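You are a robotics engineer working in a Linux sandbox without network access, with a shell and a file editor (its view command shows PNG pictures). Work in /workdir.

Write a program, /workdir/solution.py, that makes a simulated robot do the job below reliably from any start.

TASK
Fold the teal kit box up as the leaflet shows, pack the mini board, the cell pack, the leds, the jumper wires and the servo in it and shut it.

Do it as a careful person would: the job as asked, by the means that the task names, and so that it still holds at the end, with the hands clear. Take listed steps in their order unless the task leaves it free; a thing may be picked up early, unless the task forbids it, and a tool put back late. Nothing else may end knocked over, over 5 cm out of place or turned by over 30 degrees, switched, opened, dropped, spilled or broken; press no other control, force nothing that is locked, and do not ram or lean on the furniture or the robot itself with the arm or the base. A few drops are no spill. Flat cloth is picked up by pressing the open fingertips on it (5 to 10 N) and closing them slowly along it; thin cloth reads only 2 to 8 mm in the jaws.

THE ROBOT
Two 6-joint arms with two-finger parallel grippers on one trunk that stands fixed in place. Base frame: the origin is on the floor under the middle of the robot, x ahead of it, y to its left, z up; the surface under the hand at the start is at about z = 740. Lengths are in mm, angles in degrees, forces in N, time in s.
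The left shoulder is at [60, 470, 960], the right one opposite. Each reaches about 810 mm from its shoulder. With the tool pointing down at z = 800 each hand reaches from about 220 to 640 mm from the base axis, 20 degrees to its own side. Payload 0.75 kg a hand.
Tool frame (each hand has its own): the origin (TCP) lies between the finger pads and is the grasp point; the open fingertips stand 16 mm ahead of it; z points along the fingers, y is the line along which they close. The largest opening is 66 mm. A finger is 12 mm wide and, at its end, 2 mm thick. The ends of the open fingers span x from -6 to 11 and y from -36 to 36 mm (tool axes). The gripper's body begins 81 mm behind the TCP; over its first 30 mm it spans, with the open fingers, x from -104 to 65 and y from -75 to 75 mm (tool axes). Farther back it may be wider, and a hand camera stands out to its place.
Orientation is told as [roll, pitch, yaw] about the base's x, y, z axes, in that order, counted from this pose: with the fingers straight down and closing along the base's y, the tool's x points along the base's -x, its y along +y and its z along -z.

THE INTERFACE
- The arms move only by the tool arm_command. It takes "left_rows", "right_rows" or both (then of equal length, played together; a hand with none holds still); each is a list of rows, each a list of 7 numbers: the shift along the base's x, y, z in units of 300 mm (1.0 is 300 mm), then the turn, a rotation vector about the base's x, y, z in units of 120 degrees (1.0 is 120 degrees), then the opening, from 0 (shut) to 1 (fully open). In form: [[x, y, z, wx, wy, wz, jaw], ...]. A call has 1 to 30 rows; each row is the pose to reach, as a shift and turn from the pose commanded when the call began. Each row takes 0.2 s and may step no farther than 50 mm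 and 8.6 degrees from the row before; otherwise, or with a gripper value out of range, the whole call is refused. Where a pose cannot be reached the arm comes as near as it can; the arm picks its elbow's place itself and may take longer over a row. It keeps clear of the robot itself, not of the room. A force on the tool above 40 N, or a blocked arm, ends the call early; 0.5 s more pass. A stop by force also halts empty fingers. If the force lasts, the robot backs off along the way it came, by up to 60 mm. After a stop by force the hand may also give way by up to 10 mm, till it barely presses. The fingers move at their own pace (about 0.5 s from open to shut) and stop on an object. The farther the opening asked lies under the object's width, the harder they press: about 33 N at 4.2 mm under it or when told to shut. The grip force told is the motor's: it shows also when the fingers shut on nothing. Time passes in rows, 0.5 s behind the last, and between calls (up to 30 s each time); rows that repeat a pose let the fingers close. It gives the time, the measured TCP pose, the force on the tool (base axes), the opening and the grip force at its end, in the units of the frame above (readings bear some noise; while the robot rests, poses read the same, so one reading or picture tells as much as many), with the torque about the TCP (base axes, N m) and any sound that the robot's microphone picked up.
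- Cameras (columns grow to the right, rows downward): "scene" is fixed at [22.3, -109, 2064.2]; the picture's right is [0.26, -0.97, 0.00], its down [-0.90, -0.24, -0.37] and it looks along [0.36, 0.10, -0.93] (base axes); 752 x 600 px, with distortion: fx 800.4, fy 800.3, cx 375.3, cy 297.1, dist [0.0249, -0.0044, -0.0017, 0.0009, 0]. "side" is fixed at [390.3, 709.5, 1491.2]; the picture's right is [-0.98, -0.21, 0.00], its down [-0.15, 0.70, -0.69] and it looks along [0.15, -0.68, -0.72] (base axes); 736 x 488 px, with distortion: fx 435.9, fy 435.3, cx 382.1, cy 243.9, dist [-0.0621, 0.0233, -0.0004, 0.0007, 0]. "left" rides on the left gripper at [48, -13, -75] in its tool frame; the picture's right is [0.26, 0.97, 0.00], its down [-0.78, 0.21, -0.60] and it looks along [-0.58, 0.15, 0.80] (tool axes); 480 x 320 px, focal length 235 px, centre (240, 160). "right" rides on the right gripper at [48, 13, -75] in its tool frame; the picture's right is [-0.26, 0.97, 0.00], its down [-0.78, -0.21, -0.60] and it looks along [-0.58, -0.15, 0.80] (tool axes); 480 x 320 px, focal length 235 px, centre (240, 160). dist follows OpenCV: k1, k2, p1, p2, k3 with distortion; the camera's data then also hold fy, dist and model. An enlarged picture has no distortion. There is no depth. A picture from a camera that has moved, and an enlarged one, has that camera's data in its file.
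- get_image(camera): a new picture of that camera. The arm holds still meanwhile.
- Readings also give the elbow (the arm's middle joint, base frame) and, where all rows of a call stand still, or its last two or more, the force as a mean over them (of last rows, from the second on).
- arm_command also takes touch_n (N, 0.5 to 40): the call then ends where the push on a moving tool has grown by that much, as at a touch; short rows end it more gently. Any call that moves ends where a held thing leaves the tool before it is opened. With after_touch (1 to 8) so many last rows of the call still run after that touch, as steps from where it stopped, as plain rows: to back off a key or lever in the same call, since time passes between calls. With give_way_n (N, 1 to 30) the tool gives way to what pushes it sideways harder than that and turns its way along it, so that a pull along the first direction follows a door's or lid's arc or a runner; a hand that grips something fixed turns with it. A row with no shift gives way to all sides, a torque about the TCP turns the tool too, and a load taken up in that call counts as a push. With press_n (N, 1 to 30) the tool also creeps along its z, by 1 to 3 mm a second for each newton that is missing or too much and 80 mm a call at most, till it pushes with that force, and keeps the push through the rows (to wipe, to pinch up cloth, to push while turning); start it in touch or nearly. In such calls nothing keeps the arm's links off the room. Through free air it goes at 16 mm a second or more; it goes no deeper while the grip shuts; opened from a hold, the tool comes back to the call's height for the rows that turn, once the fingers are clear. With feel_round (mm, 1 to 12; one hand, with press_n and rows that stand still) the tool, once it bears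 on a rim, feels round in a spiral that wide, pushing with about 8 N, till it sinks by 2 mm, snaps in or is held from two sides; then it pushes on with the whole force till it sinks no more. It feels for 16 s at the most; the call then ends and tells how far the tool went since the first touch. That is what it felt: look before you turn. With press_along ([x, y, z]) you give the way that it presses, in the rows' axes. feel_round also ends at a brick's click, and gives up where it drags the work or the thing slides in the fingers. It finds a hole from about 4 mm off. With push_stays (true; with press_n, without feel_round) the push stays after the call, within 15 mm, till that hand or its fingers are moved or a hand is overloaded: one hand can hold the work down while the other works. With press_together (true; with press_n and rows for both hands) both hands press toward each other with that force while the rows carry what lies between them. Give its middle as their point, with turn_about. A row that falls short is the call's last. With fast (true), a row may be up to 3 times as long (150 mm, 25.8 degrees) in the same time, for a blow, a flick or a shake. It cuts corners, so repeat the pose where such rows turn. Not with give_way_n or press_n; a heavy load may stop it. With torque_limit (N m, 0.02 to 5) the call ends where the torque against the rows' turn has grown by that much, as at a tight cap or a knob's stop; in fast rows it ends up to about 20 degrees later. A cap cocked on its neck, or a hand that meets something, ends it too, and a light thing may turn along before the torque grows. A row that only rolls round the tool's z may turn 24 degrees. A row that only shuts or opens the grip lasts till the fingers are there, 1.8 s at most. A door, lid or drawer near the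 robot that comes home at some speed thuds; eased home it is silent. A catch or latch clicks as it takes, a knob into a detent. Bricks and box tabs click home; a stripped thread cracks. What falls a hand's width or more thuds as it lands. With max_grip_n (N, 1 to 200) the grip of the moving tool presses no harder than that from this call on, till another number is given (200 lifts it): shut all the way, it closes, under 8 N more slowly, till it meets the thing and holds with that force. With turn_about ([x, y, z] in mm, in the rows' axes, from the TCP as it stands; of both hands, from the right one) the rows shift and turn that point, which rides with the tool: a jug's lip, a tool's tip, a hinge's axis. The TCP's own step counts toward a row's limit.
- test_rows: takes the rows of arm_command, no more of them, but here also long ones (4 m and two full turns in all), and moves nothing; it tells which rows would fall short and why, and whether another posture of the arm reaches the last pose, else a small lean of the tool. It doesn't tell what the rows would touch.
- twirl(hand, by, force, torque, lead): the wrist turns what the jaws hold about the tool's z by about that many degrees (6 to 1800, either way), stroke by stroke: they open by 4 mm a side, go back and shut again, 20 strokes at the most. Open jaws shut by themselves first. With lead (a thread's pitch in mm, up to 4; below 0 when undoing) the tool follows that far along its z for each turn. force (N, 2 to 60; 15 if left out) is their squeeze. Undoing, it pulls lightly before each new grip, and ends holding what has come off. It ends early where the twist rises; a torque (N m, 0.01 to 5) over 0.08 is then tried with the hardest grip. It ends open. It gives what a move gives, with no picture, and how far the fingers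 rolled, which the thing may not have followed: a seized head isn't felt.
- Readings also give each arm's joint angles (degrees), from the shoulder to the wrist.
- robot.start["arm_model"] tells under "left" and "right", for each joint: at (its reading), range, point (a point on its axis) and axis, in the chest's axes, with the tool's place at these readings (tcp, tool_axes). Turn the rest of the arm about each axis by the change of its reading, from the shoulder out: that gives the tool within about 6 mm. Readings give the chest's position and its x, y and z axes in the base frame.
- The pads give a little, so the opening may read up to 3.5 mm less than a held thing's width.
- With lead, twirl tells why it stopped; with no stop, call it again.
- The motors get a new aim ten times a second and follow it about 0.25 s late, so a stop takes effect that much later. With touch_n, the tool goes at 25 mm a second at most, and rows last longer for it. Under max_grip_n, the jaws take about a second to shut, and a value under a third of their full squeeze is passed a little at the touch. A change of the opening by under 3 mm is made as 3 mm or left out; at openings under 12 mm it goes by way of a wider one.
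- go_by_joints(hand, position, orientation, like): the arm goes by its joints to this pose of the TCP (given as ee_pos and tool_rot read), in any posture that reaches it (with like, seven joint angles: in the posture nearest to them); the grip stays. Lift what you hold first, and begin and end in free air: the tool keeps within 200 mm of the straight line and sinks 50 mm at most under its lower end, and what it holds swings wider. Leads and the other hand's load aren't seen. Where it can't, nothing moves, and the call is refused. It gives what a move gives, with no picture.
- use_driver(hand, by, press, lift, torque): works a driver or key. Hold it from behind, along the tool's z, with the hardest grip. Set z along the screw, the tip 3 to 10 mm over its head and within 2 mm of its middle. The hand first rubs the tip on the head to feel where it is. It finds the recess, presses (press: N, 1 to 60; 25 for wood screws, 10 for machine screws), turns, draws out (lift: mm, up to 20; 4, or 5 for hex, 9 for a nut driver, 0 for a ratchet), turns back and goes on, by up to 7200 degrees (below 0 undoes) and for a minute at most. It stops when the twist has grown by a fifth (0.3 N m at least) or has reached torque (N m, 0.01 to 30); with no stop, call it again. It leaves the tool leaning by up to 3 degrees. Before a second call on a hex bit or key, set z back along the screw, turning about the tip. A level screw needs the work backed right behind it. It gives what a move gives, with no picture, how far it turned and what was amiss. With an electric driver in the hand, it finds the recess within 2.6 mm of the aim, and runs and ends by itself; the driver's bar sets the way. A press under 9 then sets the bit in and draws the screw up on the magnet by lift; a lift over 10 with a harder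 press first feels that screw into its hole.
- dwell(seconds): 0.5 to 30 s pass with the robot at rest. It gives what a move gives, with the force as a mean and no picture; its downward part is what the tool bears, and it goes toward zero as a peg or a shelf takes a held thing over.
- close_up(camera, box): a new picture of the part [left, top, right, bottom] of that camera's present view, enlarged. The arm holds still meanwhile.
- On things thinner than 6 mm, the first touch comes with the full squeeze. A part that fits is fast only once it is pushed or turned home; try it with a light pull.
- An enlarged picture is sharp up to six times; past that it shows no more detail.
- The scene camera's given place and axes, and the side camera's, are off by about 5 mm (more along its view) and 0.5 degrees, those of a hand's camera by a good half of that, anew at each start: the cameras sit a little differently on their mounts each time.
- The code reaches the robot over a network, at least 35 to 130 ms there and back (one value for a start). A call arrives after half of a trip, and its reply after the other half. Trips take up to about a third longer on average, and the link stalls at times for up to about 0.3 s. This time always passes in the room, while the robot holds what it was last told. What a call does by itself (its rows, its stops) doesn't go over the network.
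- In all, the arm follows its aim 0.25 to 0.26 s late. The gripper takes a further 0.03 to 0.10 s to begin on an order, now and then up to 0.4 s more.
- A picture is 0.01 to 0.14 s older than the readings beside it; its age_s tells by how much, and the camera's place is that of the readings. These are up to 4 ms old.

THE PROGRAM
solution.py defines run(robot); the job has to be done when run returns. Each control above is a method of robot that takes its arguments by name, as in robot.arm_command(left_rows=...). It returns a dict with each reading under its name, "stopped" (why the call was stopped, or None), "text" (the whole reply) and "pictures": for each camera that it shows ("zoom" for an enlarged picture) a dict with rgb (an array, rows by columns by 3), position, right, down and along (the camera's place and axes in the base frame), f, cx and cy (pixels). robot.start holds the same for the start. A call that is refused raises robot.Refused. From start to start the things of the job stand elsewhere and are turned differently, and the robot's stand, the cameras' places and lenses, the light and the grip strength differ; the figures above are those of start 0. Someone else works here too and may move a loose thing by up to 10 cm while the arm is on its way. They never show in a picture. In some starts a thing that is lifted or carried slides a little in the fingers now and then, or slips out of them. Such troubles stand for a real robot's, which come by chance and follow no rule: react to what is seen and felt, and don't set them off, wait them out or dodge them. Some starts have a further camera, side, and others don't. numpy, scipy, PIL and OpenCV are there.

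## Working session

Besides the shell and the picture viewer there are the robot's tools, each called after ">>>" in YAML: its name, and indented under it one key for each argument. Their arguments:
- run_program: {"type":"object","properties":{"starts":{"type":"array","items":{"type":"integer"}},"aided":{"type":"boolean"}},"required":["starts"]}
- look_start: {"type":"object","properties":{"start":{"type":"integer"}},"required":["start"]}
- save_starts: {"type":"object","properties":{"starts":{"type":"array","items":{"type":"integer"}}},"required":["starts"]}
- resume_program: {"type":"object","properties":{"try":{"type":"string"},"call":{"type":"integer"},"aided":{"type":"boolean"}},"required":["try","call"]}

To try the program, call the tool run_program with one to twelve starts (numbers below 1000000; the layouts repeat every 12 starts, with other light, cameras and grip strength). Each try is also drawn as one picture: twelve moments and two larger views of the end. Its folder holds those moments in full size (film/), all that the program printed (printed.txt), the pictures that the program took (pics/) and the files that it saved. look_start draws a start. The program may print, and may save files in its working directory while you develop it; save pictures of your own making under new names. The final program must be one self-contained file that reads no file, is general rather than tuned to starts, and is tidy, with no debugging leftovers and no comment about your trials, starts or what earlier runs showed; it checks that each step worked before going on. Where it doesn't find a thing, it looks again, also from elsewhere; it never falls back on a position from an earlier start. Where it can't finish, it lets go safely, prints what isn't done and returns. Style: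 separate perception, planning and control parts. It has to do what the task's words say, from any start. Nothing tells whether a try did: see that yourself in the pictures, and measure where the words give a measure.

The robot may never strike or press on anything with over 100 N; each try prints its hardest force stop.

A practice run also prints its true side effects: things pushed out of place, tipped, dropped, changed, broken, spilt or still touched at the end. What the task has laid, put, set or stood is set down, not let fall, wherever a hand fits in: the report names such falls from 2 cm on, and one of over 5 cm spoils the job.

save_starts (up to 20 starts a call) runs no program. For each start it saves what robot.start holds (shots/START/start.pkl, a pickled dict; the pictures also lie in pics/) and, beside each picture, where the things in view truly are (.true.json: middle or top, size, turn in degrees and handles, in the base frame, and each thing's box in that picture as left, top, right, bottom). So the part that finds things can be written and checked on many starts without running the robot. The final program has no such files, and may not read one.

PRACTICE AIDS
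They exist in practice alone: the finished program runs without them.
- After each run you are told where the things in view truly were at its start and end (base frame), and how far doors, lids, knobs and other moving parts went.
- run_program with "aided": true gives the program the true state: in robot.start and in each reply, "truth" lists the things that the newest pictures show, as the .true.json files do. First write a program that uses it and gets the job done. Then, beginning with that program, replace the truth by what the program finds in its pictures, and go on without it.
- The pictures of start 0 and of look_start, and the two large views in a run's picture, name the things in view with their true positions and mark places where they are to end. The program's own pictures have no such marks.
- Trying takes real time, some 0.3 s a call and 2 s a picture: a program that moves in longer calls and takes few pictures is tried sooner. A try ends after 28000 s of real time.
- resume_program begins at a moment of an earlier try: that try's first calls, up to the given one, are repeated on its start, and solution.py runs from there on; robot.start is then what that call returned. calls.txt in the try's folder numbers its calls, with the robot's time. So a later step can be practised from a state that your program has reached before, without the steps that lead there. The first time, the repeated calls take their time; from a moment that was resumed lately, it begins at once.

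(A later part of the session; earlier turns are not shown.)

```bash
cd /workdir && cat src/d_plan.py
```

```text
# ======================================================================== planning

# Where the box has to lie for each part of the work, so that both arms reach it: x, y, turn.
TRAY_STATIONS = {"near wall": (425, 15, 0), "far wall": (385, 12, 3), "front": (385, 10, 1)}
LID_STATIONS = {"near wing": (395, -135, 0), "lid": (395, -135, 0)}
# Where a finger takes up a flap that may lie by the table's edge: u, v.
FOOTHOLDS = {"near wall": (-149.5, -58), "near wing": (-136.8, 218)}
# The closing direction, in the box's frame, that turns each hand's camera away from the work.
ACROSS = {"left": 0, "right": 180}
# What the wings and the tuck leave free of the box's floor: u from, u to, v from, v to.
FLOOR_ROOM = np.array([-83, 83, -65, 76.5])
# The platform that carries the arms, with the room that the robot keeps from it.
PLATFORM_FRONT, PLATFORM_TOP = 203.0, 878.0


def lean(frame, u, v, closing):
    """Tool axes with the hand leaning so many degrees toward +u and +v, closing along an azimuth."""
    return tool_axes(-frame.dir(np.tan(np.radians(u)), np.tan(np.radians(v)), 1),
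                     frame.dir(cos(closing), sin(closing), 0))


def low_corner(R):
    """How far the lowest corner of a fingertip lies under its middle."""
    return 5 * abs(R[2, 0]) + 2 * abs(R[2, 1])


def least_lean(arm, axes, points, start=0, spare=10):
    """The first of axes(start), axes(start + 2), ... with which the arm reaches all the points."""
    for angle in range(start, 60, 2):
        if all(arm.can_reach(p, axes(angle), spare) for p in points):
            return axes(angle)
    raise Trouble(f"the {arm.name} hand cannot reach {np.round(points[0])}")


def plan_press(arm, box, spot, tilt, height):
    """How to come down on a spot (u, v, z) of the box: as tilt says, else nearer, leaning more or rolled a little.

    Gives the spot and the tool's axes.
    """
    to_u, to_v, closing = tilt
    changes = itertools.product((0, 10, 20, 30), range(0, 30, 2), (0, -10, 10, -20, 20))
    for nearer, more, roll in sorted(changes, key=lambda c: c[0] + 2 * c[1] + abs(c[2])):
        R, (u, v, z) = lean(box, to_u, to_v + np.copysign(more, to_v), closing + roll), spot - nearer * X
        over, close, on = arm.nearest(box.at(u, v, height), R), box.at(u, v, z + 20), box.at(u, v, z)
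        if arm.can_reach(close, R, 10) and arm.follow([Aim(over, R, 0, 0), Aim(close), Aim(on)]) is not None:
            return np.array([u, v, z]), R
    raise Trouble(f"the {arm.name} hand cannot reach {np.round(box.at(spot))}")


@functools.cache
def hand_shape(jaw):
    """Points on the outside of the fingers and of the gripper's body, in tool axes from the fingertips."""
    points = []
    for back in np.arange(0, 91, 6.0):
        wide = min(back / 62, 1)
        points += itertools.product(np.linspace(-5 - 17 * wide, 5 + 22 * wide, 5),
                                    np.array([-1, 1]) * (jaw / 2 + 2 + min(0.4 * back, 23)), [-back])
    for x0, x1, y, back in ((-20, 20, 73, 90), (40, 60, 22, 82), (-112, -20, 25, 105)):
        points += itertools.product(np.arange(x0, x1 + 1, 10), np.arange(-y, y + 1, 10), [-back, -back - 30])
    return np.array(points)


def spares_platform(arm, tip, R):
    """Whether the hand at this pose is clear of the robot's own platform."""
    p, R = arm.model.chain.forward(arm.model.joints(tip, R)[0])
    x, _, z = (p + TIP * R[:, 2] + hand_shape(OPENING) @ R.T).T
    return ((x > PLATFORM_FRONT) | (z > PLATFORM_TOP)).all()


def can_work_at(arm, tip, R, spare=8.0):
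    return arm.can_reach(tip, R, spare) and spares_platform(arm, tip, R)


def height_map(table, box, packets):
    """How high things stand on each cell of the table."""
    grid = np.where(table.tall, 250, np.where(table.other, 20, 0)).astype(np.float32)
    for points in [*box.hulls().values(), *(p.points() for p in packets)]:
        grid = np.maximum(grid, Plan.covered([points]) * (points[:, 2].max() - TABLE))
    return grid


def is_clear(heights, tip, R, jaw):
    """Whether the hand touches nothing at this pose and on its way there from behind."""
    points = tip + hand_shape(jaw) @ R.T
    points = np.vstack([points - back * R[:, 2] for back in (0, 20, 40)])
    return (points[:, 2] - TABLE - Plan.read(heights, points)).min() > 0.5


def swept(box, path):
    """The cells that the box passes over on its way through these frames."""
    frames = [a.toward(b, share) for a, b in zip(path, path[1:]) for share in np.linspace(0, 1, 12)]
    return Plan.covered(h for frame in frames for h in box.put(frame).hulls().values())


def has_foothold(table, frame, station):
    """Whether the finger that takes up the flap comes down well on the table or well off it."""
    if station not in FOOTHOLDS:
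        return True
    edge = frame.at(*FOOTHOLDS[station], 0)
    return Plan.read(table.inside, edge) > 18 or Plan.read(table.outside, edge) > 6


def plan_stations(table, box, offset):
    """The stations, shifted as far as the table's edge and other things on the table require."""
    def place(stations, right):
        placed = {}
        for name, (x, y, yaw) in stations.items():
            x -= right / 2 * (name == "far wall")       # so that the left hand still reaches across
            frames = [Frame(*(offset + [x + dx, y - right]), yaw) for dx in sorted(range(-8, 31, 2), key=abs)]
            placed[name] = max(frames, key=lambda f: all(has_foothold(table, f.moved(d, 0), name) for d in (-5, 5)))
        return placed

    room = Plan.distance(table.other)
    options = [place(TRAY_STATIONS, right) for right in range(0, 53, 4)]
    return max(options, key=lambda s: min(room[swept(box, list(s.values()))].min(), 11)) | place(LID_STATIONS, 0)


def plan_drag(table, box, goal):
    """Frames through which to drag the box to a goal: at once, or first back from things beside the lid."""
    crowding = np.maximum(0, 12 - Plan.distance(table.other)) ** 2
    paths = [[goal]] + [[box.moved(0, -back), goal] for back in (20, 40, 60, 80)]
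    paths += [[Frame(box.origin[0], goal.origin[1], box.yaw), goal]]
    costs = [crowding[swept(box, [box] + path)].sum() + 20 * n for n, path in enumerate(paths)]
    return paths[int(np.argmin(costs))]


def work_zone(box, path, stations, station):
    """The cells that the box and the fingers will need on a path to a station, and from there on."""
    def patch(frame, u, v0, v1):
        return frame.at(np.array(list(itertools.product((-u, u), (v0, v1), [0]))))

    patches = [patch(stations[name], *size) for name in LID_STATIONS for size in ((98, -88, 300), (108, -98, 90))]
    if station in TRAY_STATIONS:
        path = path + [stations["far wall"], stations["front"]]
        patches += [patch(stations["front"], 200, -150, 300), patch(stations["front"], 25, -235, 0)]
    return Plan.distance(swept(box, [box, *path]) | Plan.covered(patches)) < 12


class Grasp:
    """How to take a packet: the tool's axes, the fingertips' place, the width between them and the opening."""

    def __init__(self, tip, R, width, jaw):
        self.tip, self.R, self.width, self.jaw = tip, R, width, jaw

    def carried(self, start, goal, level):
        """The same grasp once the packet has gone from one frame to another, at a height over the table."""
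        return Grasp(goal.at(start.local(self.tip)) + level * Z, goal.R @ start.R.T @ self.R, self.width,
                     self.width + 7)


def grasps(arm, packet, heights, level=0.0):
    """The grasps that the arm reaches and has room for, the most upright first."""
    found = []
    for axis, flip in itertools.product((1, 0), (1, -1)):
        closing, width = flip * packet.R[:, axis], packet.size[axis]
        for tilt in sorted(range(-60, 61, 6), key=abs) if width < 56 else []:
            R = turn(closing * tilt) @ tool_axes(-Z, closing)
            tip = packet.origin + (level + max(5, packet.size[2] - 14) + low_corner(R)) * Z + 4 * R[:, 2] * [1, 1, 0]
            if can_work_at(arm, tip, R) and can_work_at(arm, tip + 30 * Z, R):
                jaws = [j for j in (min(OPENING, width + 24), width + 12) if is_clear(heights, tip, R, j)]
                if jaws:
                    cost = abs(tilt) + 9 * (axis == 0) + 5 * (jaws[0] < width + 14)
                    found.append((cost, Grasp(tip, R, width, jaws[0])))
                    break
    return [grasp for _, grasp in sorted(found, key=lambda f: f[0])]


def free_spots(arm, packet, table, heights, zone):
    """Frames on the table outside the zone where the packet has room; the near, roomy and easily reached first."""
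    room = np.min([Plan.distance(heights > 0), Plan.distance(zone) + 16 * ~zone, table.inside + 10 * table.top,
                   Plan.distance(table.tall) - 50], 0)
    places = Plan.POINTS[::2, ::2].reshape(-1, 3)
    reach = np.linalg.norm((places - arm.model.chain.shoulder)[:, :2], axis=1)
    usable = (reach > 290) & (reach < 640) & (places[:, 0] > 285) & (Plan.read(room, places) > 20)
    places, beyond, found = places[usable], np.maximum(reach[usable] - 555, 0), []
    for yaw in (90, 0):
        footprint = packet.put(Frame(0, 0, yaw)).footprint() - TABLE * Z
        least = Plan.read(room, places[:, None] + footprint).min(1)
        cost = np.linalg.norm(places - packet.origin, axis=1) - 10 * np.minimum(least, 24) + 300 * (least < 17)
        found += [(c, Frame(*p[:2], yaw)) for c, p in zip((cost + 20 * beyond)[least > 10], places[least > 10])]
    return [(frame, 0.0) for _, frame in sorted(found, key=lambda f: f[0])[:900:5]]


def slots(box, packet, heights):
    """Places in the box (frame, height): the packet's own slot, else the lowest and nearest with room."""
    slot, found = PACKETS[packet.name].slot, []
    for du, dv, yaw in itertools.product(range(-99, 100, 3), range(-90, 91, 3), (90, 0)):
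        frame = box.moved(*(slot + [du, dv]), yaw)
        if is_stowed(box, packet.put(frame), 3):
            level = Plan.read(heights, packet.put(frame).footprint(1)).max()
            borne = np.mean(Plan.read(heights, packet.put(frame).footprint()) > level - 2.5) > 0.75
            if borne and level + packet.size[2] < WALL_TOP - 10:
                found.append((level * 20 + np.hypot(du, dv) + 30 * (yaw == 0), frame, level))
    return [(frame, level) for _, frame, level in sorted(found, key=lambda f: f[0])[:400]]


def is_stowed(box, packet, margin=0.0):
    """Whether the packet lies in the box, clear of where the wings and the tuck come down."""
    u, v, _ = box.local(packet.points()).T
    return ((np.array([u.min(), u.max(), v.min(), v.max()]) - FLOOR_ROOM) * [1, -1, 1, -1] >= margin).all()


def viewing_place(arm, tip, R, height):
    """Where the open hand stands, this much higher than a pose at a packet, so that its camera sees the packet."""
    return arm.nearest(tip + 14 * R[:, 0] * [1, 1, 0] + height * R[:, 2] / R[2, 2], R)


def viewing_height(packet, heights):
    return 37 + Plan.read(heights, packet.footprint(40)).max().clip(18, WALL_TOP)


def plan_transfer(arm, packet, level, goals, heights):
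    """A grasp, the same grasp at a goal, that goal (the first that works) and the place to look from. Else None."""
    takes = grasps(arm, packet, heights, level)
    for (frame, goal_level), take, half_turn in itertools.product(goals, takes, (0, 180)):
        goal = frame.moved(0, 0, half_turn)
        put = take.carried(packet, goal, goal_level - level)
        if (abs(wrap(goal.yaw - packet.yaw)) < 135 and can_work_at(arm, put.tip, put.R)
                and is_clear(heights, put.tip + 2 * Z, put.R, put.width - 2)):
            above = viewing_place(arm, take.tip, take.R, viewing_height(packet, heights))
            way = [Aim(above, take.R, 0, 0), Aim(take.tip), *carrying_path(take, put, heights), Aim(put.tip)]
            if arm.follow(way + [Aim(put.tip - 62 * put.R[:, 2])]) is not None:
                return take, put, goal, above
    return None


def plan_slide(arm, packet, level, table, heights):
    """How to slide a packet toward more room and easier reach.

    Gives the fingertip's place, its step, the tool's axes and the place to look from.
    """
    room = np.minimum(Plan.distance(heights > CARD + 1), table.inside + 5)
    easy = arm.model.chain.shoulder + [340, 180, 0]

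    def worth(step):
        nearer = np.linalg.norm((packet.origin - easy)[:2]) - np.linalg.norm((packet.origin + step - easy)[:2])
        blocked = any(Plan.read(room, packet.footprint(-4) + step * share).min() == 0 for share in (0.5, 1))
        return min(Plan.read(room, packet.footprint() + step).min(), 30) + 0.5 * nearer - 200 * blocked

    steps = [about_z(a) @ X * length for a in range(0, 360, 20) for length in (25, 60)]
    near_end = min(packet.footprint(-7), key=lambda p: np.linalg.norm(p - easy))
    for step, spot in itertools.product(sorted(steps, key=worth, reverse=True)[:6], (packet.origin, near_end)):
        for tilt, toward, roll in itertools.product(range(0, 61, 10), range(0, 360, 45), (90, -90, 0, 180)):
            R = tool_axes(-Z * cos(tilt) - about_z(toward) @ X * sin(tilt), about_z(toward + roll) @ X)
            top = spot + (level + packet.size[2] + low_corner(R)) * Z
            if all(can_work_at(arm, p, R) and is_clear(heights, p, R, 0) for p in (top, top + step)):
                above = viewing_place(arm, top, R, viewing_height(packet, heights) - 10)
                if arm.follow([Aim(above, R, 0, 0), Aim(top - 25 * R[:, 2]), Aim(top), Aim(top + step)]) is not None:
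                    return top, step, R, above
    raise Trouble(f"the {packet.name} is out of reach")


def carrying_path(take, put, heights):
    """Way points from one grasp to above another that keep the packet low, but clear of all on the way."""
    shares = np.linspace(0, 1, 3 + int(np.linalg.norm(put.tip - take.tip) / 30))
    path = [Aim(take.tip, take.R, 0, 0).toward(Aim(put.tip, put.R, 0, 0), share) for share in shares]
    under = cv2.dilate(np.minimum(heights, WALL_TOP), cv2.getStructuringElement(cv2.MORPH_ELLIPSE, (41, 41)))
    for aim in path:
        aim.tip[2] = TABLE + 22 + Plan.read(under, aim.tip)
    return path
```

```bash
cd /workdir && cat src/g_pack.py
```

```text
# ======================================================================== packing

class Packer:
    """The right hand's work with the packets."""

    def __init__(self, rig, eyes):
        self.rig, self.eyes, self.arm = rig, eyes, rig.right

    def heights(self, without, box=None):
        others = [p for name, p in self.eyes.packets.items() if name != without]
        return height_map(self.eyes.table, box or self.eyes.box, others)

    def level(self, packet):
        """The height of what the packet lies on."""
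        return CARD * Plan.read(Plan.covered([self.eyes.box.hulls()["floor"]]), packet.origin)

    def stow(self, name, attempt):
        """Put a packet into the box; one that is out of easy reach is brought nearer first."""
        heights, packet = self.heights(name), self.eyes.packets[name]
        places = slots(self.eyes.box, packet, heights)
        handy = any(-grasp.R[2, 2] > cos(10) for grasp in grasps(self.arm, packet, heights, self.level(packet)))
        if not self.transfer(name, places if handy or attempt > 1 else places[:12], heights):
            self.put_aside(name, Plan.distance(Plan.covered(self.eyes.box.hulls().values())) < 45)

    def put_aside(self, name, zone):
        """Take a packet to a free place on the table, outside a zone."""
        heights, packet = self.heights(name), self.eyes.packets[name]
        if not self.transfer(name, free_spots(self.arm, packet, self.eyes.table, heights, zone), heights):
            self.slide(packet, heights)

    def hover(self, tip, R):
        height = max(tip[2] - TABLE, 55) if np.linalg.norm((tip - self.arm.tip)[:2]) < 60 else 110
        self.rig.travel("right", tip, R, OPENING, height, self.arm.model.joints(tip, R)[0])

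    def sight(self, packet):
        """The packet as it lies now."""
        seen = self.eyes.packet_near(packet)
        if not seen:
            self.eyes.packed.pop(packet.name, None)
            raise Trouble(f"the {packet.name} is no longer where it was")
        return seen.put(Frame(*seen.origin[:2], packet.yaw + wrap(seen.yaw - packet.yaw, 180)))

    def transfer(self, name, goals, heights):
        """Pick a packet up and set it down at one of the goals; False if there is no way to do so."""
        eyes, packet = self.eyes, self.eyes.packets[name]
        for _ in range(4):
            plan = plan_transfer(self.arm, packet, self.level(packet), goals, heights)
            if not plan:
                return False
            take, put, goal, above = plan
            self.hover(above, take.R)
            seen = self.sight(packet)
            if seen.is_near(packet, 10, 8) and (seen.size == packet.size).all():
                break
            packet = seen
        else:
            raise Trouble(f"the {name} does not stay in one place")
        eyes.packed.pop(name, None)
        take.tip, take.R = seen.at(packet.local(take.tip)), seen.R @ packet.R.T @ take.R
        self.carry(name, take, put, heights, self.level(goal) > 0)
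        if self.level(goal):
            eyes.packed[name] = [(packet.put(goal), eyes.box)]
            self.hover(viewing_place(self.arm, put.tip, put.R, 75), put.R)
            eyes.packet_near(packet.put(goal))
        return True

    def holds(self, grasp):
        return grasp.width - 6 < self.arm.width < grasp.width + 4

    def check_hold(self, name, grasp):
        if not self.holds(grasp):
            raise Trouble(f"the {name} is not in the fingers")

    def carry(self, name, take, put, heights, into_box):
        """Grip, carry and set down. In trouble, a packet that is still held goes back to where it was."""
        rig = self.rig
        rig.move(speed=80, right=Aim(take.tip - 30 * take.R[:, 2], take.R, take.jaw))
        rig.move(speed=40, right=Aim(take.tip))
        rig.move(right=Aim(take.tip + np.clip(take.tip - self.arm.tip, -3, 3)))
        rig.move(hold=3, right=Aim(jaw=0))
        try:
            self.check_hold(name, take)
            rig.move(speed=110, right=carrying_path(take, put, heights))
            self.check_hold(name, take)
            if into_box:
                self.eyes.see_unmoved(5, 3)
        except Trouble:
            if self.holds(take):
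                rig.move(speed=80, right=carrying_path(self.arm.aim, take, heights))
                self.set_down(name, take)
            raise
        self.set_down(name, put)

    def set_down(self, name, grasp):
        rig = self.rig
        self.check_hold(name, grasp)
        rig.move(speed=70, hold=1, right=Aim(grasp.tip + 12 * Z))
        self.check_hold(name, grasp)
        aside = np.clip(grasp.tip - self.arm.tip, -3, 3) * [0.6, 0.6, 0]
        rig.move(speed=30, hold=1, right=Aim(grasp.tip + aside))
        rig.move(hold=2, right=Aim(jaw=grasp.jaw))
        rig.move(speed=80, right=Aim(grasp.tip - 62 * grasp.R[:, 2]))

    def search(self):
        """Look over the table with the hand's camera for packets that the scene camera does not show."""
        for x, y in ((380, -140), (520, -100), (560, -260), (480, -400), (340, -380), (420, -260)):
            if len(self.eyes.packets) == len(PACKETS):
                break
            R = tool_axes([0.45, 0.3, -1], [-0.55, 0.83, 0])
            with contextlib.suppress(Trouble):      # a picture from short of the pose serves as well
                self.rig.travel("right", self.arm.nearest(np.array([x, y, TABLE + 170]), R), R, OPENING, 170)
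            self.eyes.packets = find_packets(self.rig.hand_view("right")[0]) | self.eyes.packets

    def slide(self, packet, heights):
        """Move a packet that cannot be gripped where it lies, with a fingertip on its top."""
        top, step, R, above = plan_slide(self.arm, packet, self.level(packet), self.eyes.table, heights)
        self.hover(above, R)
        seen = self.sight(packet)
        if not seen.is_near(packet, 10, 181):
            raise Trouble(f"the {packet.name} lies elsewhere than it seemed")
        self.eyes.packed.pop(packet.name, None)
        top = top + seen.origin - packet.origin
        self.rig.move(hold=3, right=Aim(jaw=0))
        self.rig.move(right=Aim(top - 25 * R[:, 2]))
        self.rig.move(speed=30, right=[Aim(top + 5 * Z), Aim(top), Aim(force=-4 * Z)])
        self.rig.move(speed=30, right=Aim(top + step, force=unit(step) * 2 - 4 * Z))
        self.rig.back_off("right", 50)
```

```bash
cd /workdir && cp built_081.py solution.py && python3 dev/ends.py 081 4 && cat /tmp/t2.py; cat /tmp/t.py; cat src/h_job.py
```

```text
import sys,json,time;sys.argv,A=['x','0','none'],sys.argv
exec(open('/workdir/dev/dry.py').read())
arm=rig.right;H=np.zeros(Plan.SHAPE,np.float32);sh=arm.model.chain.shoulder
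class T: inside=np.full(Plan.SHAPE,99.)
for name in PACKETS:
  row=[]
  for rel in (0,15,30,45,60,75,90):
    best=[0,0]
    for r in range(620,800,6):
        p=Packet(name,*(sh+about_z(27)@X*r)[:2],27+rel,PACKETS[name].size)
        if grasps(arm,p,H): best[0]=r
        elif r>best[0]+12: break
    for r in range(722,800,6):
        p=Packet(name,*(sh+about_z(27)@X*r)[:2],27+rel,PACKETS[name].size)
        try: plan_slide(arm,p,0,T,H);best[1]=r
        except Trouble: break
    row.append(best)
  print(name,row,flush=True)
import sys,json,time;sys.argv,A=['x','0','none'],sys.argv
exec(open('/workdir/dev/dry.py').read())
def pic(f):
    j=json.load(open(f[:-4]+'.json'));j['rgb']=cv2.imread(f)[...,::-1].copy();return j
R='/workdir/runs/081_start1007';e=job.eyes;P=job.packer
w=View(pic(R+'/pics/651_scene.png'));z=View(pic(R+'/pics/652_zoom.png'))
e.box=Box(395,-127,0,{**{n:88 for n in PANELS if n not in('floor','near tab','far tab')},'back wall':28,'lid':0,'tuck':48})
e.packets=find_packets(z);print({n:(p.origin,p.yaw) for n,p in e.packets.items()})
e.table=Table(w,[*e.box.hulls().values(),*(p.points() for p in e.packets.values())])
name='jumper wires';H=P.heights(name);pk=e.packets[name];arm=rig.right
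for axis,flip in itertools.product((1,),(1,-1)):
    closing,width=flip*pk.R[:,axis],pk.size[axis]
    for tilt in range(-72,73,6):
        Rr=turn(closing*tilt)@tool_axes(-Z,closing)
        tip=pk.origin+(5+low_corner(Rr))*Z+4*Rr[:,2]*[1,1,0]
        q,sp=arm.model.joints(tip,Rr)
        if sp>-10:
            pts=tip+hand_shape(width+12)@Rr.T;g=pts[:,2]-TABLE-Plan.read(H,pts)
            print(flip,tilt,round(sp),q.round(),can_work_at(arm,tip,Rr),is_clear(H,tip,Rr,width+12),g.min().round(1),hand_shape(width+12)[g.argmin()])
print(plan_slide(arm,pk,0,e.table,H))
im=np.dstack([np.clip(H*4,0,255),e.table.top*80,Plan.covered([pk.points()])*255]).astype(np.uint8)[::-1,::-1]
cv2.imwrite('/tmp/b.png',cv2.resize(im,None,fx=3,fy=3,interpolation=0))

# ======================================================================== the job

# Hand poses over the blank for calibrating an arm: u, v, height, the fingers' slant along u and v, their roll.
CALIBRATION_POSES = [(-40, 90, 130, 0, 0.2, -60), (-60, 60, 110, 0.3, 0.6, -80), (40, 60, 120, 0.5, 0.3, -50),
                     (60, 20, 110, 0.1, 0.9, -20), (-20, 40, 140, -0.3, 0.8, 0), (-80, 0, 120, -0.2, 0.3, 20),
                     (0, 20, 130, 0.4, 0.5, 50), (60, 40, 110, 0.6, 0.6, 80), (-60, -20, 110, 0.2, 1, 30),
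                     (0, 0, 100, 0, 0.6, -30)]
MOST_TRIES = 6
EARS = {f"{SIDE[s]} {END[f]} ear": (s, f) for f in (1, -1) for s in SIDE}
WALL_DOUBTS = [{f"{side} wall": angles(72, 96)} for side in SIDE.values()]
FRONT_DOUBTS = [{"front wall": angles(0, 90, 15), "wall top": (50, 90), "inner wall": (0, 30, 60, 90)},
                {"front wall": angles(0, 93, 3)}]
TUCK_DOUBT = {"tuck": angles(0, 90)}
BACK_DOUBTS = [{"back wall": angles(0, 60, 3), "tuck": angles(36, 66, 3)}, {"lid": angles(-3, 60)}]
LID_DOUBTS = [{"back wall": angles(0, 90, 6), "lid": (0, 15, 30, 45, 60, 75, 91)},
              {"back wall": angles(0, 91)}, {"lid": angles(-3, 93)}, TUCK_DOUBT]


class Step:
    """A piece of work: what it is called, how it is done, and the folds that it may change."""

    def __init__(self, name, action, doubts=()):
        self.name, self.action, self.doubts = name, action, doubts


class Job:
    """Decides from what is seen which step comes next, and repeats those that did not work."""

    def __init__(self, robot):
        self.rig = Rig(robot)
        self.eyes = Eyes(self.rig)
        self.folder, self.packer = Folder(self.rig, self.eyes), Packer(self.rig, self.eyes)
        self.tries, self.passed = collections.Counter(), set()
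        self.table, self.stations = None, {}
        self.to_do = [("folding the tray", self.next_for_tray), ("folding the lid", self.next_for_lid),
                      ("packing", self.next_for_packing), ("shutting the lid", self.next_for_shutting)]

    @property
    def box(self):
        return self.eyes.box

    def prepare(self):
        """Find the things, and learn from pictures of the blank where the hands truly are."""
        self.rig.park(*HANDS)
        self.eyes.find_blank()
        for hand in HANDS:
            if not any(self.calibrate(hand) for _ in range(3)):
                raise Trouble(f"the {hand} hand's camera does not find the blank")
        self.eyes.survey()
        offset = np.mean([arm.model.errors[6:8] for arm in self.rig.arms.values()], 0)
        self.table = self.eyes.table
        self.stations = plan_stations(self.table, self.box, offset)

    def calibrate(self, hand):
        arm, box, side, shots = self.rig.arms[hand], self.box, 1 if hand == "left" else -1, []
        for u, v, z, slant_u, slant_v, roll in CALIBRATION_POSES:
            R = tool_axes([slant_u, -side * slant_v, -1], about_z(side * (roll - 55)) @ Y)
            tips = (box.at(u, v * side, z) + np.array([-0.5, 0.7 * side, 0]) * back for back in range(0, 200, 15))
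            tip = next((p for p in tips if can_work_at(arm, p, R, 15)), None)
            if tip is not None:
                with contextlib.suppress(Trouble):      # a picture from short of the pose serves as well
                    self.rig.move(speed=200, spin=40, **{hand: Aim(tip, R, OPENING)})
                shots.append((*self.rig.hand_view(hand), box))
        self.rig.park(hand)
        if not self.eyes.look().is_near(box, 1.5, 0.5):
            return False
        agreeing, miss = calibrate_arm(arm.model, shots)
        if agreeing < 300 or miss > 0.8:
            arm.model.errors[:] = 0
            return False
        arm.adopt()
        try:
            touch = self.folder.touch(hand)
        except Trouble:
            touch = None
        self.rig.park(hand)
        if touch:
            calibrate_arm(arm.model, shots, [touch])
            arm.adopt()
        self.eyes.look()
        return bool(touch)

    def work(self):
        while self.to_do:
            step = self.to_do[0][1]()
            if step:
                self.take(step)
            else:
                self.to_do.pop(0)

    def take(self, step):
        if self.tries[step.name] >= MOST_TRIES:
            raise Trouble(f"could not {step.name}")
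        try:
            step.action()
        except Trouble as trouble:
            print(f"{step.name}: {trouble}")
            self.let_go()
        self.tries[step.name] += 1
        self.clear_view()
        self.eyes.look(*step.doubts)

    def clear_view(self):
        """Park both hands; one that finds the other in its way gets a second turn."""
        for hand in HANDS * 2:
            with contextlib.suppress(Trouble):
                self.rig.park(hand)

    def let_go(self):
        """Loosen any grip and draw back the hands that are at work, the one that holds the box down last."""
        for arm in sorted(self.rig.arms.values(), key=lambda arm: -arm.tip[2]):
            with contextlib.suppress(Trouble):
                arm.adopt()
                if 3 < arm.width < OPENING - 3:
                    self.rig.move(hold=2, **{arm.name: Aim(jaw=min(OPENING, arm.width + 16), force=0)})
                if arm.tip[2] < TABLE + 200:
                    self.rig.back_off(arm.name, 70)

    def at_station(self, station, step):
        """The step, or first what brings the box to the station for it and makes room there."""
        goal, eyes, moving = self.stations[station], self.eyes, f"move the box for the {station}"
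        slack = 0.5 if self.tries[step.name] >= 2 and self.tries[moving] < 4 else 1
        there = self.box.is_near(goal, 14 * slack, 3.5 * slack)
        there = there and (has_foothold(self.table, self.box, station) or self.tries[moving] > 2)
        eyes.survey()
        if not there:
            self.packer.search()
        path = [self.box] if there else plan_drag(eyes.table, self.box, goal)
        zone = work_zone(self.box, path, self.stations, station)
        for name, packet in sorted(eyes.packets.items(), key=lambda item: item[1].origin[0]):
            in_the_way = Plan.read(zone, packet.footprint(-8 if there else 0)).any()
            if in_the_way and not is_stowed(self.box, packet, -10) and self.tries[f"put the {name} aside"] < 5:
                return Step(f"put the {name} aside", lambda: self.packer.put_aside(name, zone))
        move = self.folder.tow if self.front_stands() else self.folder.drag
        return step if there else Step(moving, lambda: move(path))

    def stands(self, panel, least):
        """Whether a panel is folded far enough. One that has passed before may since have been pushed back a little."""
        if self.box[panel] < (min(least, 68) if panel in self.passed else least):
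            return False
        self.passed.add(panel)
        return True

    def front_stands(self):
        """Whether the front wall is upright, which it stays only while the inner wall is hooked over the ears."""
        return self.box["front wall"] > 80

    def next_for_tray(self):
        box, folder, tries = self.box, self.folder, self.tries
        if self.front_stands():
            folder.expect({"wall top": 90, "inner wall": 90})
            n = tries["seat the tabs"]
            step = Step("seat the tabs", lambda: folder.fold_front(n + 1), FRONT_DOUBTS + WALL_DOUBTS)
            return None if self.rig.clicks >= 2 or n >= 2 else self.at_station("front", step)
        for s, side in SIDE.items():
            wall = f"{side} wall"
            ears = [ear for ear in EARS if ear.startswith(side)]
            n = tries[f"fold the {wall}"]
            if not self.stands(wall, 85.5 - n):
                doubts = [{wall: angles(0, 99)}, *({ear: angles(-60, 15, 3)} for ear in ears)]
                return self.at_station(wall, Step(f"fold the {wall}", lambda: folder.fold_wall(s, n), doubts))
        for ear, (s, f) in EARS.items():
            if box[ear] < 78 and (f > 0 or box["front wall"] < 20):
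                doubts = WALL_DOUBTS + [{ear: angles(-60, 111)}]
                return self.at_station("front", Step(f"fold the {ear}", lambda: folder.fold_ear(s, f), doubts))
        n = tries["square the walls"]
        leaning = [s for s, side in SIDE.items() if box[f"{side} wall"] < 86 - n]
        if leaning:
            step = Step("square the walls", lambda: folder.square_walls(leaning, n), WALL_DOUBTS)
            return self.at_station("front", step)
        if box["front wall"] < 20 and not self.stands("wall top", 35):
            n = tries["crease the wall's top"]
            return self.at_station("front", Step("crease the wall's top", lambda: folder.crease_wall_top(n),
                                                 [{"wall top": angles(0, 75), "inner wall": (0,)}]))
        n = tries["fold the front wall"]
        step = Step("fold the front wall", lambda: folder.fold_front(n), FRONT_DOUBTS + WALL_DOUBTS)
        return self.at_station("front", step)

    def next_for_lid(self):
        box, folder, tries = self.box, self.folder, self.tries
        if box["back wall"] > 15:
            return None
        for s, side in SIDE.items():
            wing = f"{side} wing"
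            n = tries[f"fold the {wing}"]
            if not self.stands(wing, 89.3 - 0.8 * n):      # one that leans outward lands on the side wall
                step = Step(f"fold the {wing}", lambda: folder.fold_wing(s, n), [{wing: angles(0, 105)}])
                return self.at_station(wing if wing in LID_STATIONS else "lid", step)
        if box["tuck"] < 38:
            n = tries["crease the tuck"]
            return self.at_station("lid", Step("crease the tuck", lambda: folder.crease_tuck(n), [TUCK_DOUBT]))
        return self.at_station("lid", Step("fold the back wall", folder.fold_back_wall, BACK_DOUBTS))

    def next_for_packing(self):
        eyes, shoulder = self.eyes, self.rig.right.model.chain.shoulder
        eyes.survey()
        self.packer.search()
        effort = {name: np.linalg.norm(packet.origin - shoulder) + 100 * self.tries[f"pack the {name}"]
                  for name, packet in eyes.packets.items() if not is_stowed(self.box, packet)}
        if effort:
            name = min(effort, key=effort.get)
            n = self.tries[f"pack the {name}"]
            step = Step(f"pack the {name}", lambda: self.packer.stow(name, n))
            return step if self.box.is_near(self.stations["lid"], 25, 10) else self.at_station("lid", step)
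        for name in PACKETS:
            if name not in eyes.packets:
                return Step(f"find the {name}", lambda: None)
        return None

    def next_for_shutting(self):
        if self.box["back wall"] > 82 and self.box["lid"] > 82:
            return None
        step = Step("shut the lid", self.folder.shut_lid, LID_DOUBTS)
        return step if self.box.is_near(self.stations["lid"], 25, 10) else self.at_station("lid", step)


def run(robot):
    job = Job(robot)
    try:
        job.prepare()
        job.work()
        print("The kit box is folded, packed and shut.")
    except Exception as trouble:
        job.let_go()
        job.clear_view()
        print(f"Stopped: {trouble}. Not done: {', '.join(name for name, _ in job.to_do)}.")
```

View /tmp/a.png

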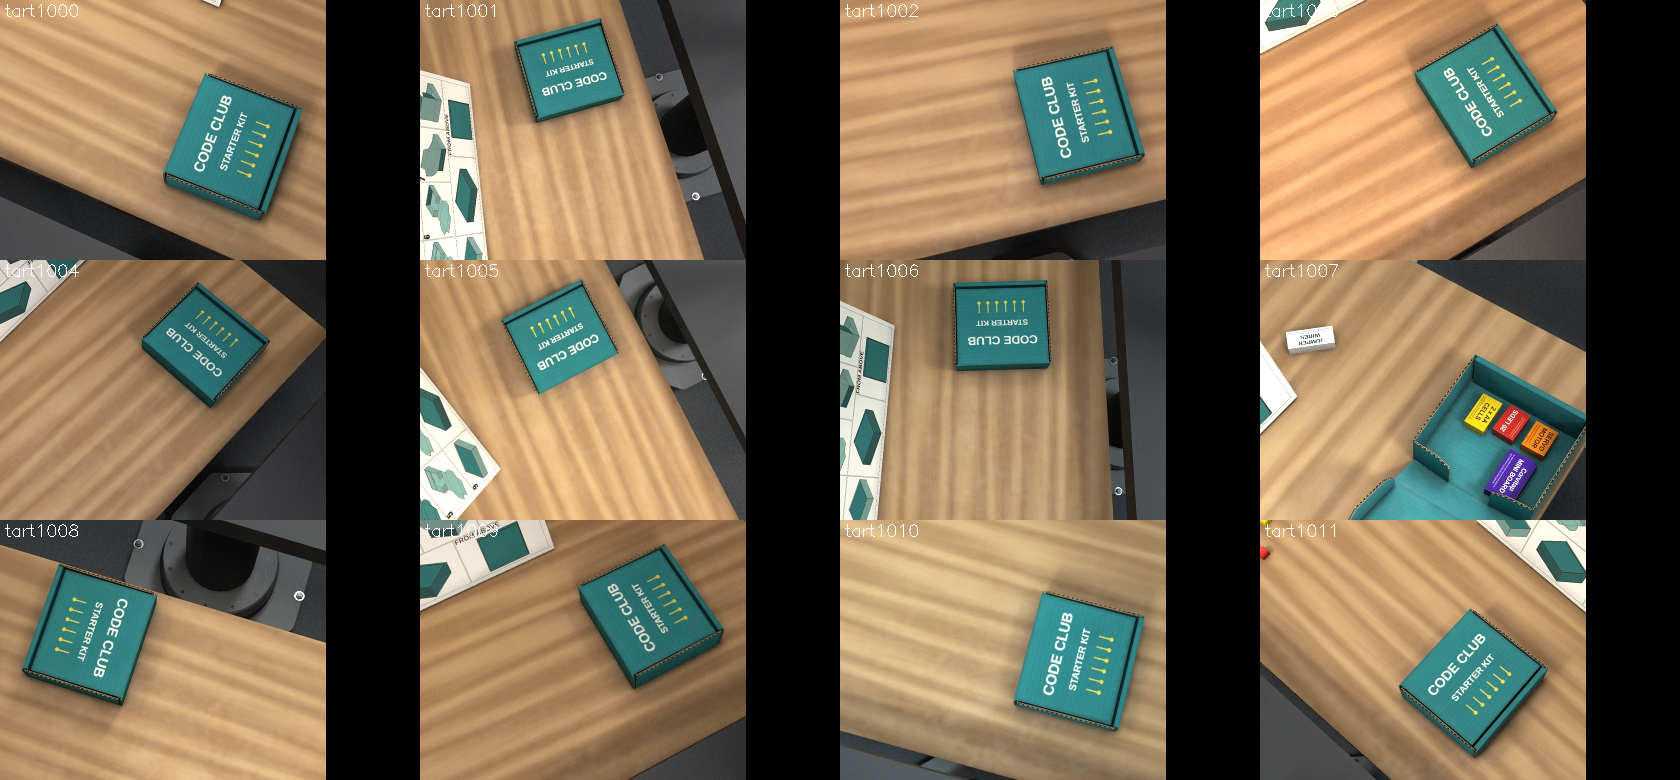

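```bash
cd /workdir && cat src/a_base.py; grep -n "PACKETS" -A8 src/b_box.py | head -80
```

```text
import collections
import contextlib
import functools
import itertools
import re

import cv2
import numpy as np
from scipy.spatial.transform import Rotation


# ======================================================================== geometry helpers

TABLE = 740.0
X, Y, Z = np.eye(3)
DOWN = np.diag([-1.0, 1.0, -1.0])
HANDS = ("left", "right")
OTHER = {"left": "right", "right": "left"}


class Trouble(Exception):
    """A step could not be done."""


def unit(v):
    v = np.asarray(v, float)
    return v / np.linalg.norm(v)


def turn(rotvec):
    """Rotation matrix of a rotation vector in degrees."""
    return cv2.Rodrigues(np.radians(np.asarray(rotvec, float)))[0]


def rotvec(R):
    return Rotation.from_matrix(R).as_rotvec(degrees=True)


def cos(a):
    return np.cos(np.radians(a))


def sin(a):
    return np.sin(np.radians(a))


def about_y(a):
    c, s = cos(a), sin(a)
    return np.array([[c, 0, s], [0, 1, 0], [-s, 0, c]])


def about_z(a):
    c, s = cos(a), sin(a)
    return np.array([[c, -s, 0], [s, c, 0], [0, 0, 1]])


def wrap(a, period=360.0):
    return (a + period / 2) % period - period / 2


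def tool_axes(along, closing):
    """Tool orientation with the fingers along one direction, closing nearest to another."""
    z = unit(along)
    y = unit(np.asarray(closing, float) - np.dot(closing, z) * z)
    return np.stack([np.cross(y, z), y, z], 1)


def from_rpy(angles):
    return Rotation.from_euler("xyz", angles, degrees=True).as_matrix() @ DOWN


def to_rpy(R):
    return Rotation.from_matrix(R @ DOWN).as_euler("xyz", degrees=True)


class Frame:
    """A level frame on the table, given by x, y and a turn about the vertical."""

    def __init__(self, x, y, yaw):
        self.origin = np.array([x, y, TABLE], float)
        self.yaw = float(yaw)
        self.R = about_z(yaw)

    def at(self, *p):
        return self.origin + self.dir(*p)

    def dir(self, *d):
        return np.asarray(d[0] if len(d) == 1 else d, float) @ self.R.T

    def local(self, p):
        return (np.asarray(p, float) - self.origin) @ self.R

    def moved(self, du, dv, dyaw=0.0):
        return Frame(*self.at(du, dv, 0)[:2], self.yaw + dyaw)

    def toward(self, other, share):
        return Frame(*(self.origin + share * (other.origin - self.origin))[:2],
                     self.yaw + share * wrap(other.yaw - self.yaw))

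    def carried(self, start, goal):
        """Where this frame gets to when it goes along with another from start to goal."""
        return Frame(*goal.at(start.local(self.origin))[:2], self.yaw + goal.yaw - start.yaw)

    def is_near(self, other, mm, degrees):
        return np.linalg.norm(self.origin - other.origin) < mm and abs(wrap(self.yaw - other.yaw)) < degrees


# ======================================================================== arm kinematics

UPPER_ARM, FOREARM, HAND_LENGTH, ELBOW_BEND = 305.94, 300.0, 200.0, 11.31
TIP = 16.0
OPENING = 66.0
JOINT_MIN = np.array([-175, -104, 2, -175, -105, -175.0])
JOINT_MAX = np.array([175, 70, 178, 175, 126, 175.0])


class Chain:
    """The arm as its motors read it: joint angles to the TCP and back."""

    def __init__(self, hand):
        self.sign = -1 if hand == "left" else 1
        self.shoulder = np.array([60.0, -470.0 * self.sign, 960.0])

    def links(self, q):
        """Elbow, wrist, tool orientation and the six joint axes."""
        waist = about_z(self.sign * q[0])
        elbow = self.shoulder + UPPER_ARM * (waist @ about_y(q[1] + ELBOW_BEND))[:, 2]
        fore = waist @ about_y(q[1] + q[2])
        rolled = fore @ about_z(self.sign * q[3])
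        R = rolled @ about_y(q[4]) @ about_z(self.sign * q[5])
        axes = np.array([self.sign * Z, waist[:, 1], waist[:, 1], self.sign * fore[:, 2],
                         rolled[:, 1], self.sign * R[:, 2]])
        return elbow, elbow + FOREARM * fore[:, 2], R, axes

    def forward(self, q):
        _, wrist, R, _ = self.links(q)
        return wrist + HAND_LENGTH * R[:, 2], R

    def inverse(self, p, R, near=None):
        """Joint angles for a TCP pose, and the reach to spare (mm)."""
        d = p - HAND_LENGTH * R[:, 2] - self.shoulder
        spare = UPPER_ARM + FOREARM - np.linalg.norm(d)
        r = UPPER_ARM + FOREARM - max(spare, 1e-3)
        waist = np.degrees(np.arctan2(d[1], d[0]))
        line = np.degrees(np.arctan2(np.hypot(d[0], d[1]), d[2]))
        upper = line - np.degrees(np.arccos((UPPER_ARM ** 2 + r * r - FOREARM ** 2) / (2 * UPPER_ARM * r)))
        fore = line + np.degrees(np.arccos((FOREARM ** 2 + r * r - UPPER_ARM ** 2) / (2 * FOREARM * r)))
        M = (about_z(waist) @ about_y(fore)).T @ R
        pitch = np.degrees(np.arccos(np.clip(M[2, 2], -1, 1)))
        rolls = np.degrees([np.arctan2(M[1, 2], M[0, 2]), np.arctan2(M[2, 1], -M[2, 0])])
        shoulder = upper - ELBOW_BEND
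        options = []
        for flip in (0, 180):
            a, b = wrap(self.sign * (rolls + flip))
            q = np.array([self.sign * waist, shoulder, fore - shoulder, a, -pitch if flip else pitch, b])
            if near is not None:
                q[[3, 5]] = near[[3, 5]] + wrap(q[[3, 5]] - near[[3, 5]])
            options.append(q)
        if near is None:
            return min(options, key=lambda q: abs(q[3]) + 0.4 * abs(q[5]) + 1000 * (joint_margin(q) < 4)), spare
        return min(options, key=lambda q: np.abs(q - near).sum()), spare

    def statics(self, q):
        """Jacobian of the fingertips (m per rad) and the levers of the links' weights."""
        elbow, wrist, R, axes = self.links(q)
        tip = wrist + (HAND_LENGTH + TIP) * R[:, 2]
        pivots = np.array([self.shoulder, self.shoulder, elbow, wrist, wrist, wrist])
        out = about_z(self.sign * q[0])[:, 0]
        levers = np.array([elbow - self.shoulder, wrist - elbow, HAND_LENGTH * R[:, 2]]) @ out / 300
        return np.cross(axes, tip - pivots).T / 1000, levers


class ArmModel:
    """Where the hand and its camera truly are for given joint readings.

    The errors are joint offsets (6), the shoulder's place (6), the camera's mount (6) and flex (2).
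    """

    SPREAD = np.array([2.0] * 6 + [10, 10, 5, 0.5, 0.5, 1] + [3, 3, 4, 0.4, 0.4, 0.4] + [0.5, 0.5])

    def __init__(self, hand):
        self.chain = Chain(hand)
        self.errors = np.zeros(len(self.SPREAD))

    def _offsets(self, q, e):
        lever = self.chain.statics(q)[1]
        return e[:6] + [0, e[18] * (lever @ [1, 0.6, 0.2]), e[19] * (lever @ [0, 1, 0.35]), 0, 0, 0]

    def tcp(self, q, errors=None):
        e = self.errors if errors is None else errors
        p, R = self.chain.forward(q + self._offsets(q, e))
        base = turn(e[9:12])
        return self.chain.shoulder + e[6:9] + base @ (p - self.chain.shoulder), base @ R

    def tip(self, q, errors=None):
        p, R = self.tcp(q, errors)
        return p + TIP * R[:, 2], R

    def camera(self, q, mount, errors=None):
        """Place and axes of the hand's camera; mount is its given place and axes in the tool frame."""
        e = self.errors if errors is None else errors
        p, R = self.tcp(q, e)
        return p + R @ (mount[0] + e[12:15]), R @ turn(e[15:18]) @ mount[1]

    def joints(self, tip, R, near=None):
        """Joint readings that put the fingertips at a true pose, and the reach to spare."""
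        e, base = self.errors, turn(self.errors[9:12])
        p = self.chain.shoulder + base.T @ (tip - TIP * R[:, 2] - self.chain.shoulder - e[6:9])
        q, spare = self.chain.inverse(p, base.T @ R, None if near is None else near + e[:6])
        return q - self._offsets(q - e[:6], e), spare


def joint_margin(q):
    return min((q - JOINT_MIN).min(), (JOINT_MAX - q).min())
124:PACKETS = {"mini board": Kind((72, 44, 17), (240, 295), (0.16, 1), 0.1, (-38, 33)),
125-           "cell pack": Kind((54, 32, 16), (43, 68), (0.45, 1), 0.1, (45, -28)),
126-           "leds": Kind((48, 34, 17), (-16, 12), (0.33, 1), 0.1, (1, -34)),
127-           "jumper wires": Kind((70, 30, 16), (-180, 180), (0, 0.2), 0.42, (12, 34)),
128-           "servo": Kind((44, 36, 18), (18, 39), (0.61, 1), 0.1, (-43, -36))}
129-
130-
131-class Packet(Frame):
132-    """A packet where it lies; its size is its length along the frame's first axis, its width and its height."""
```

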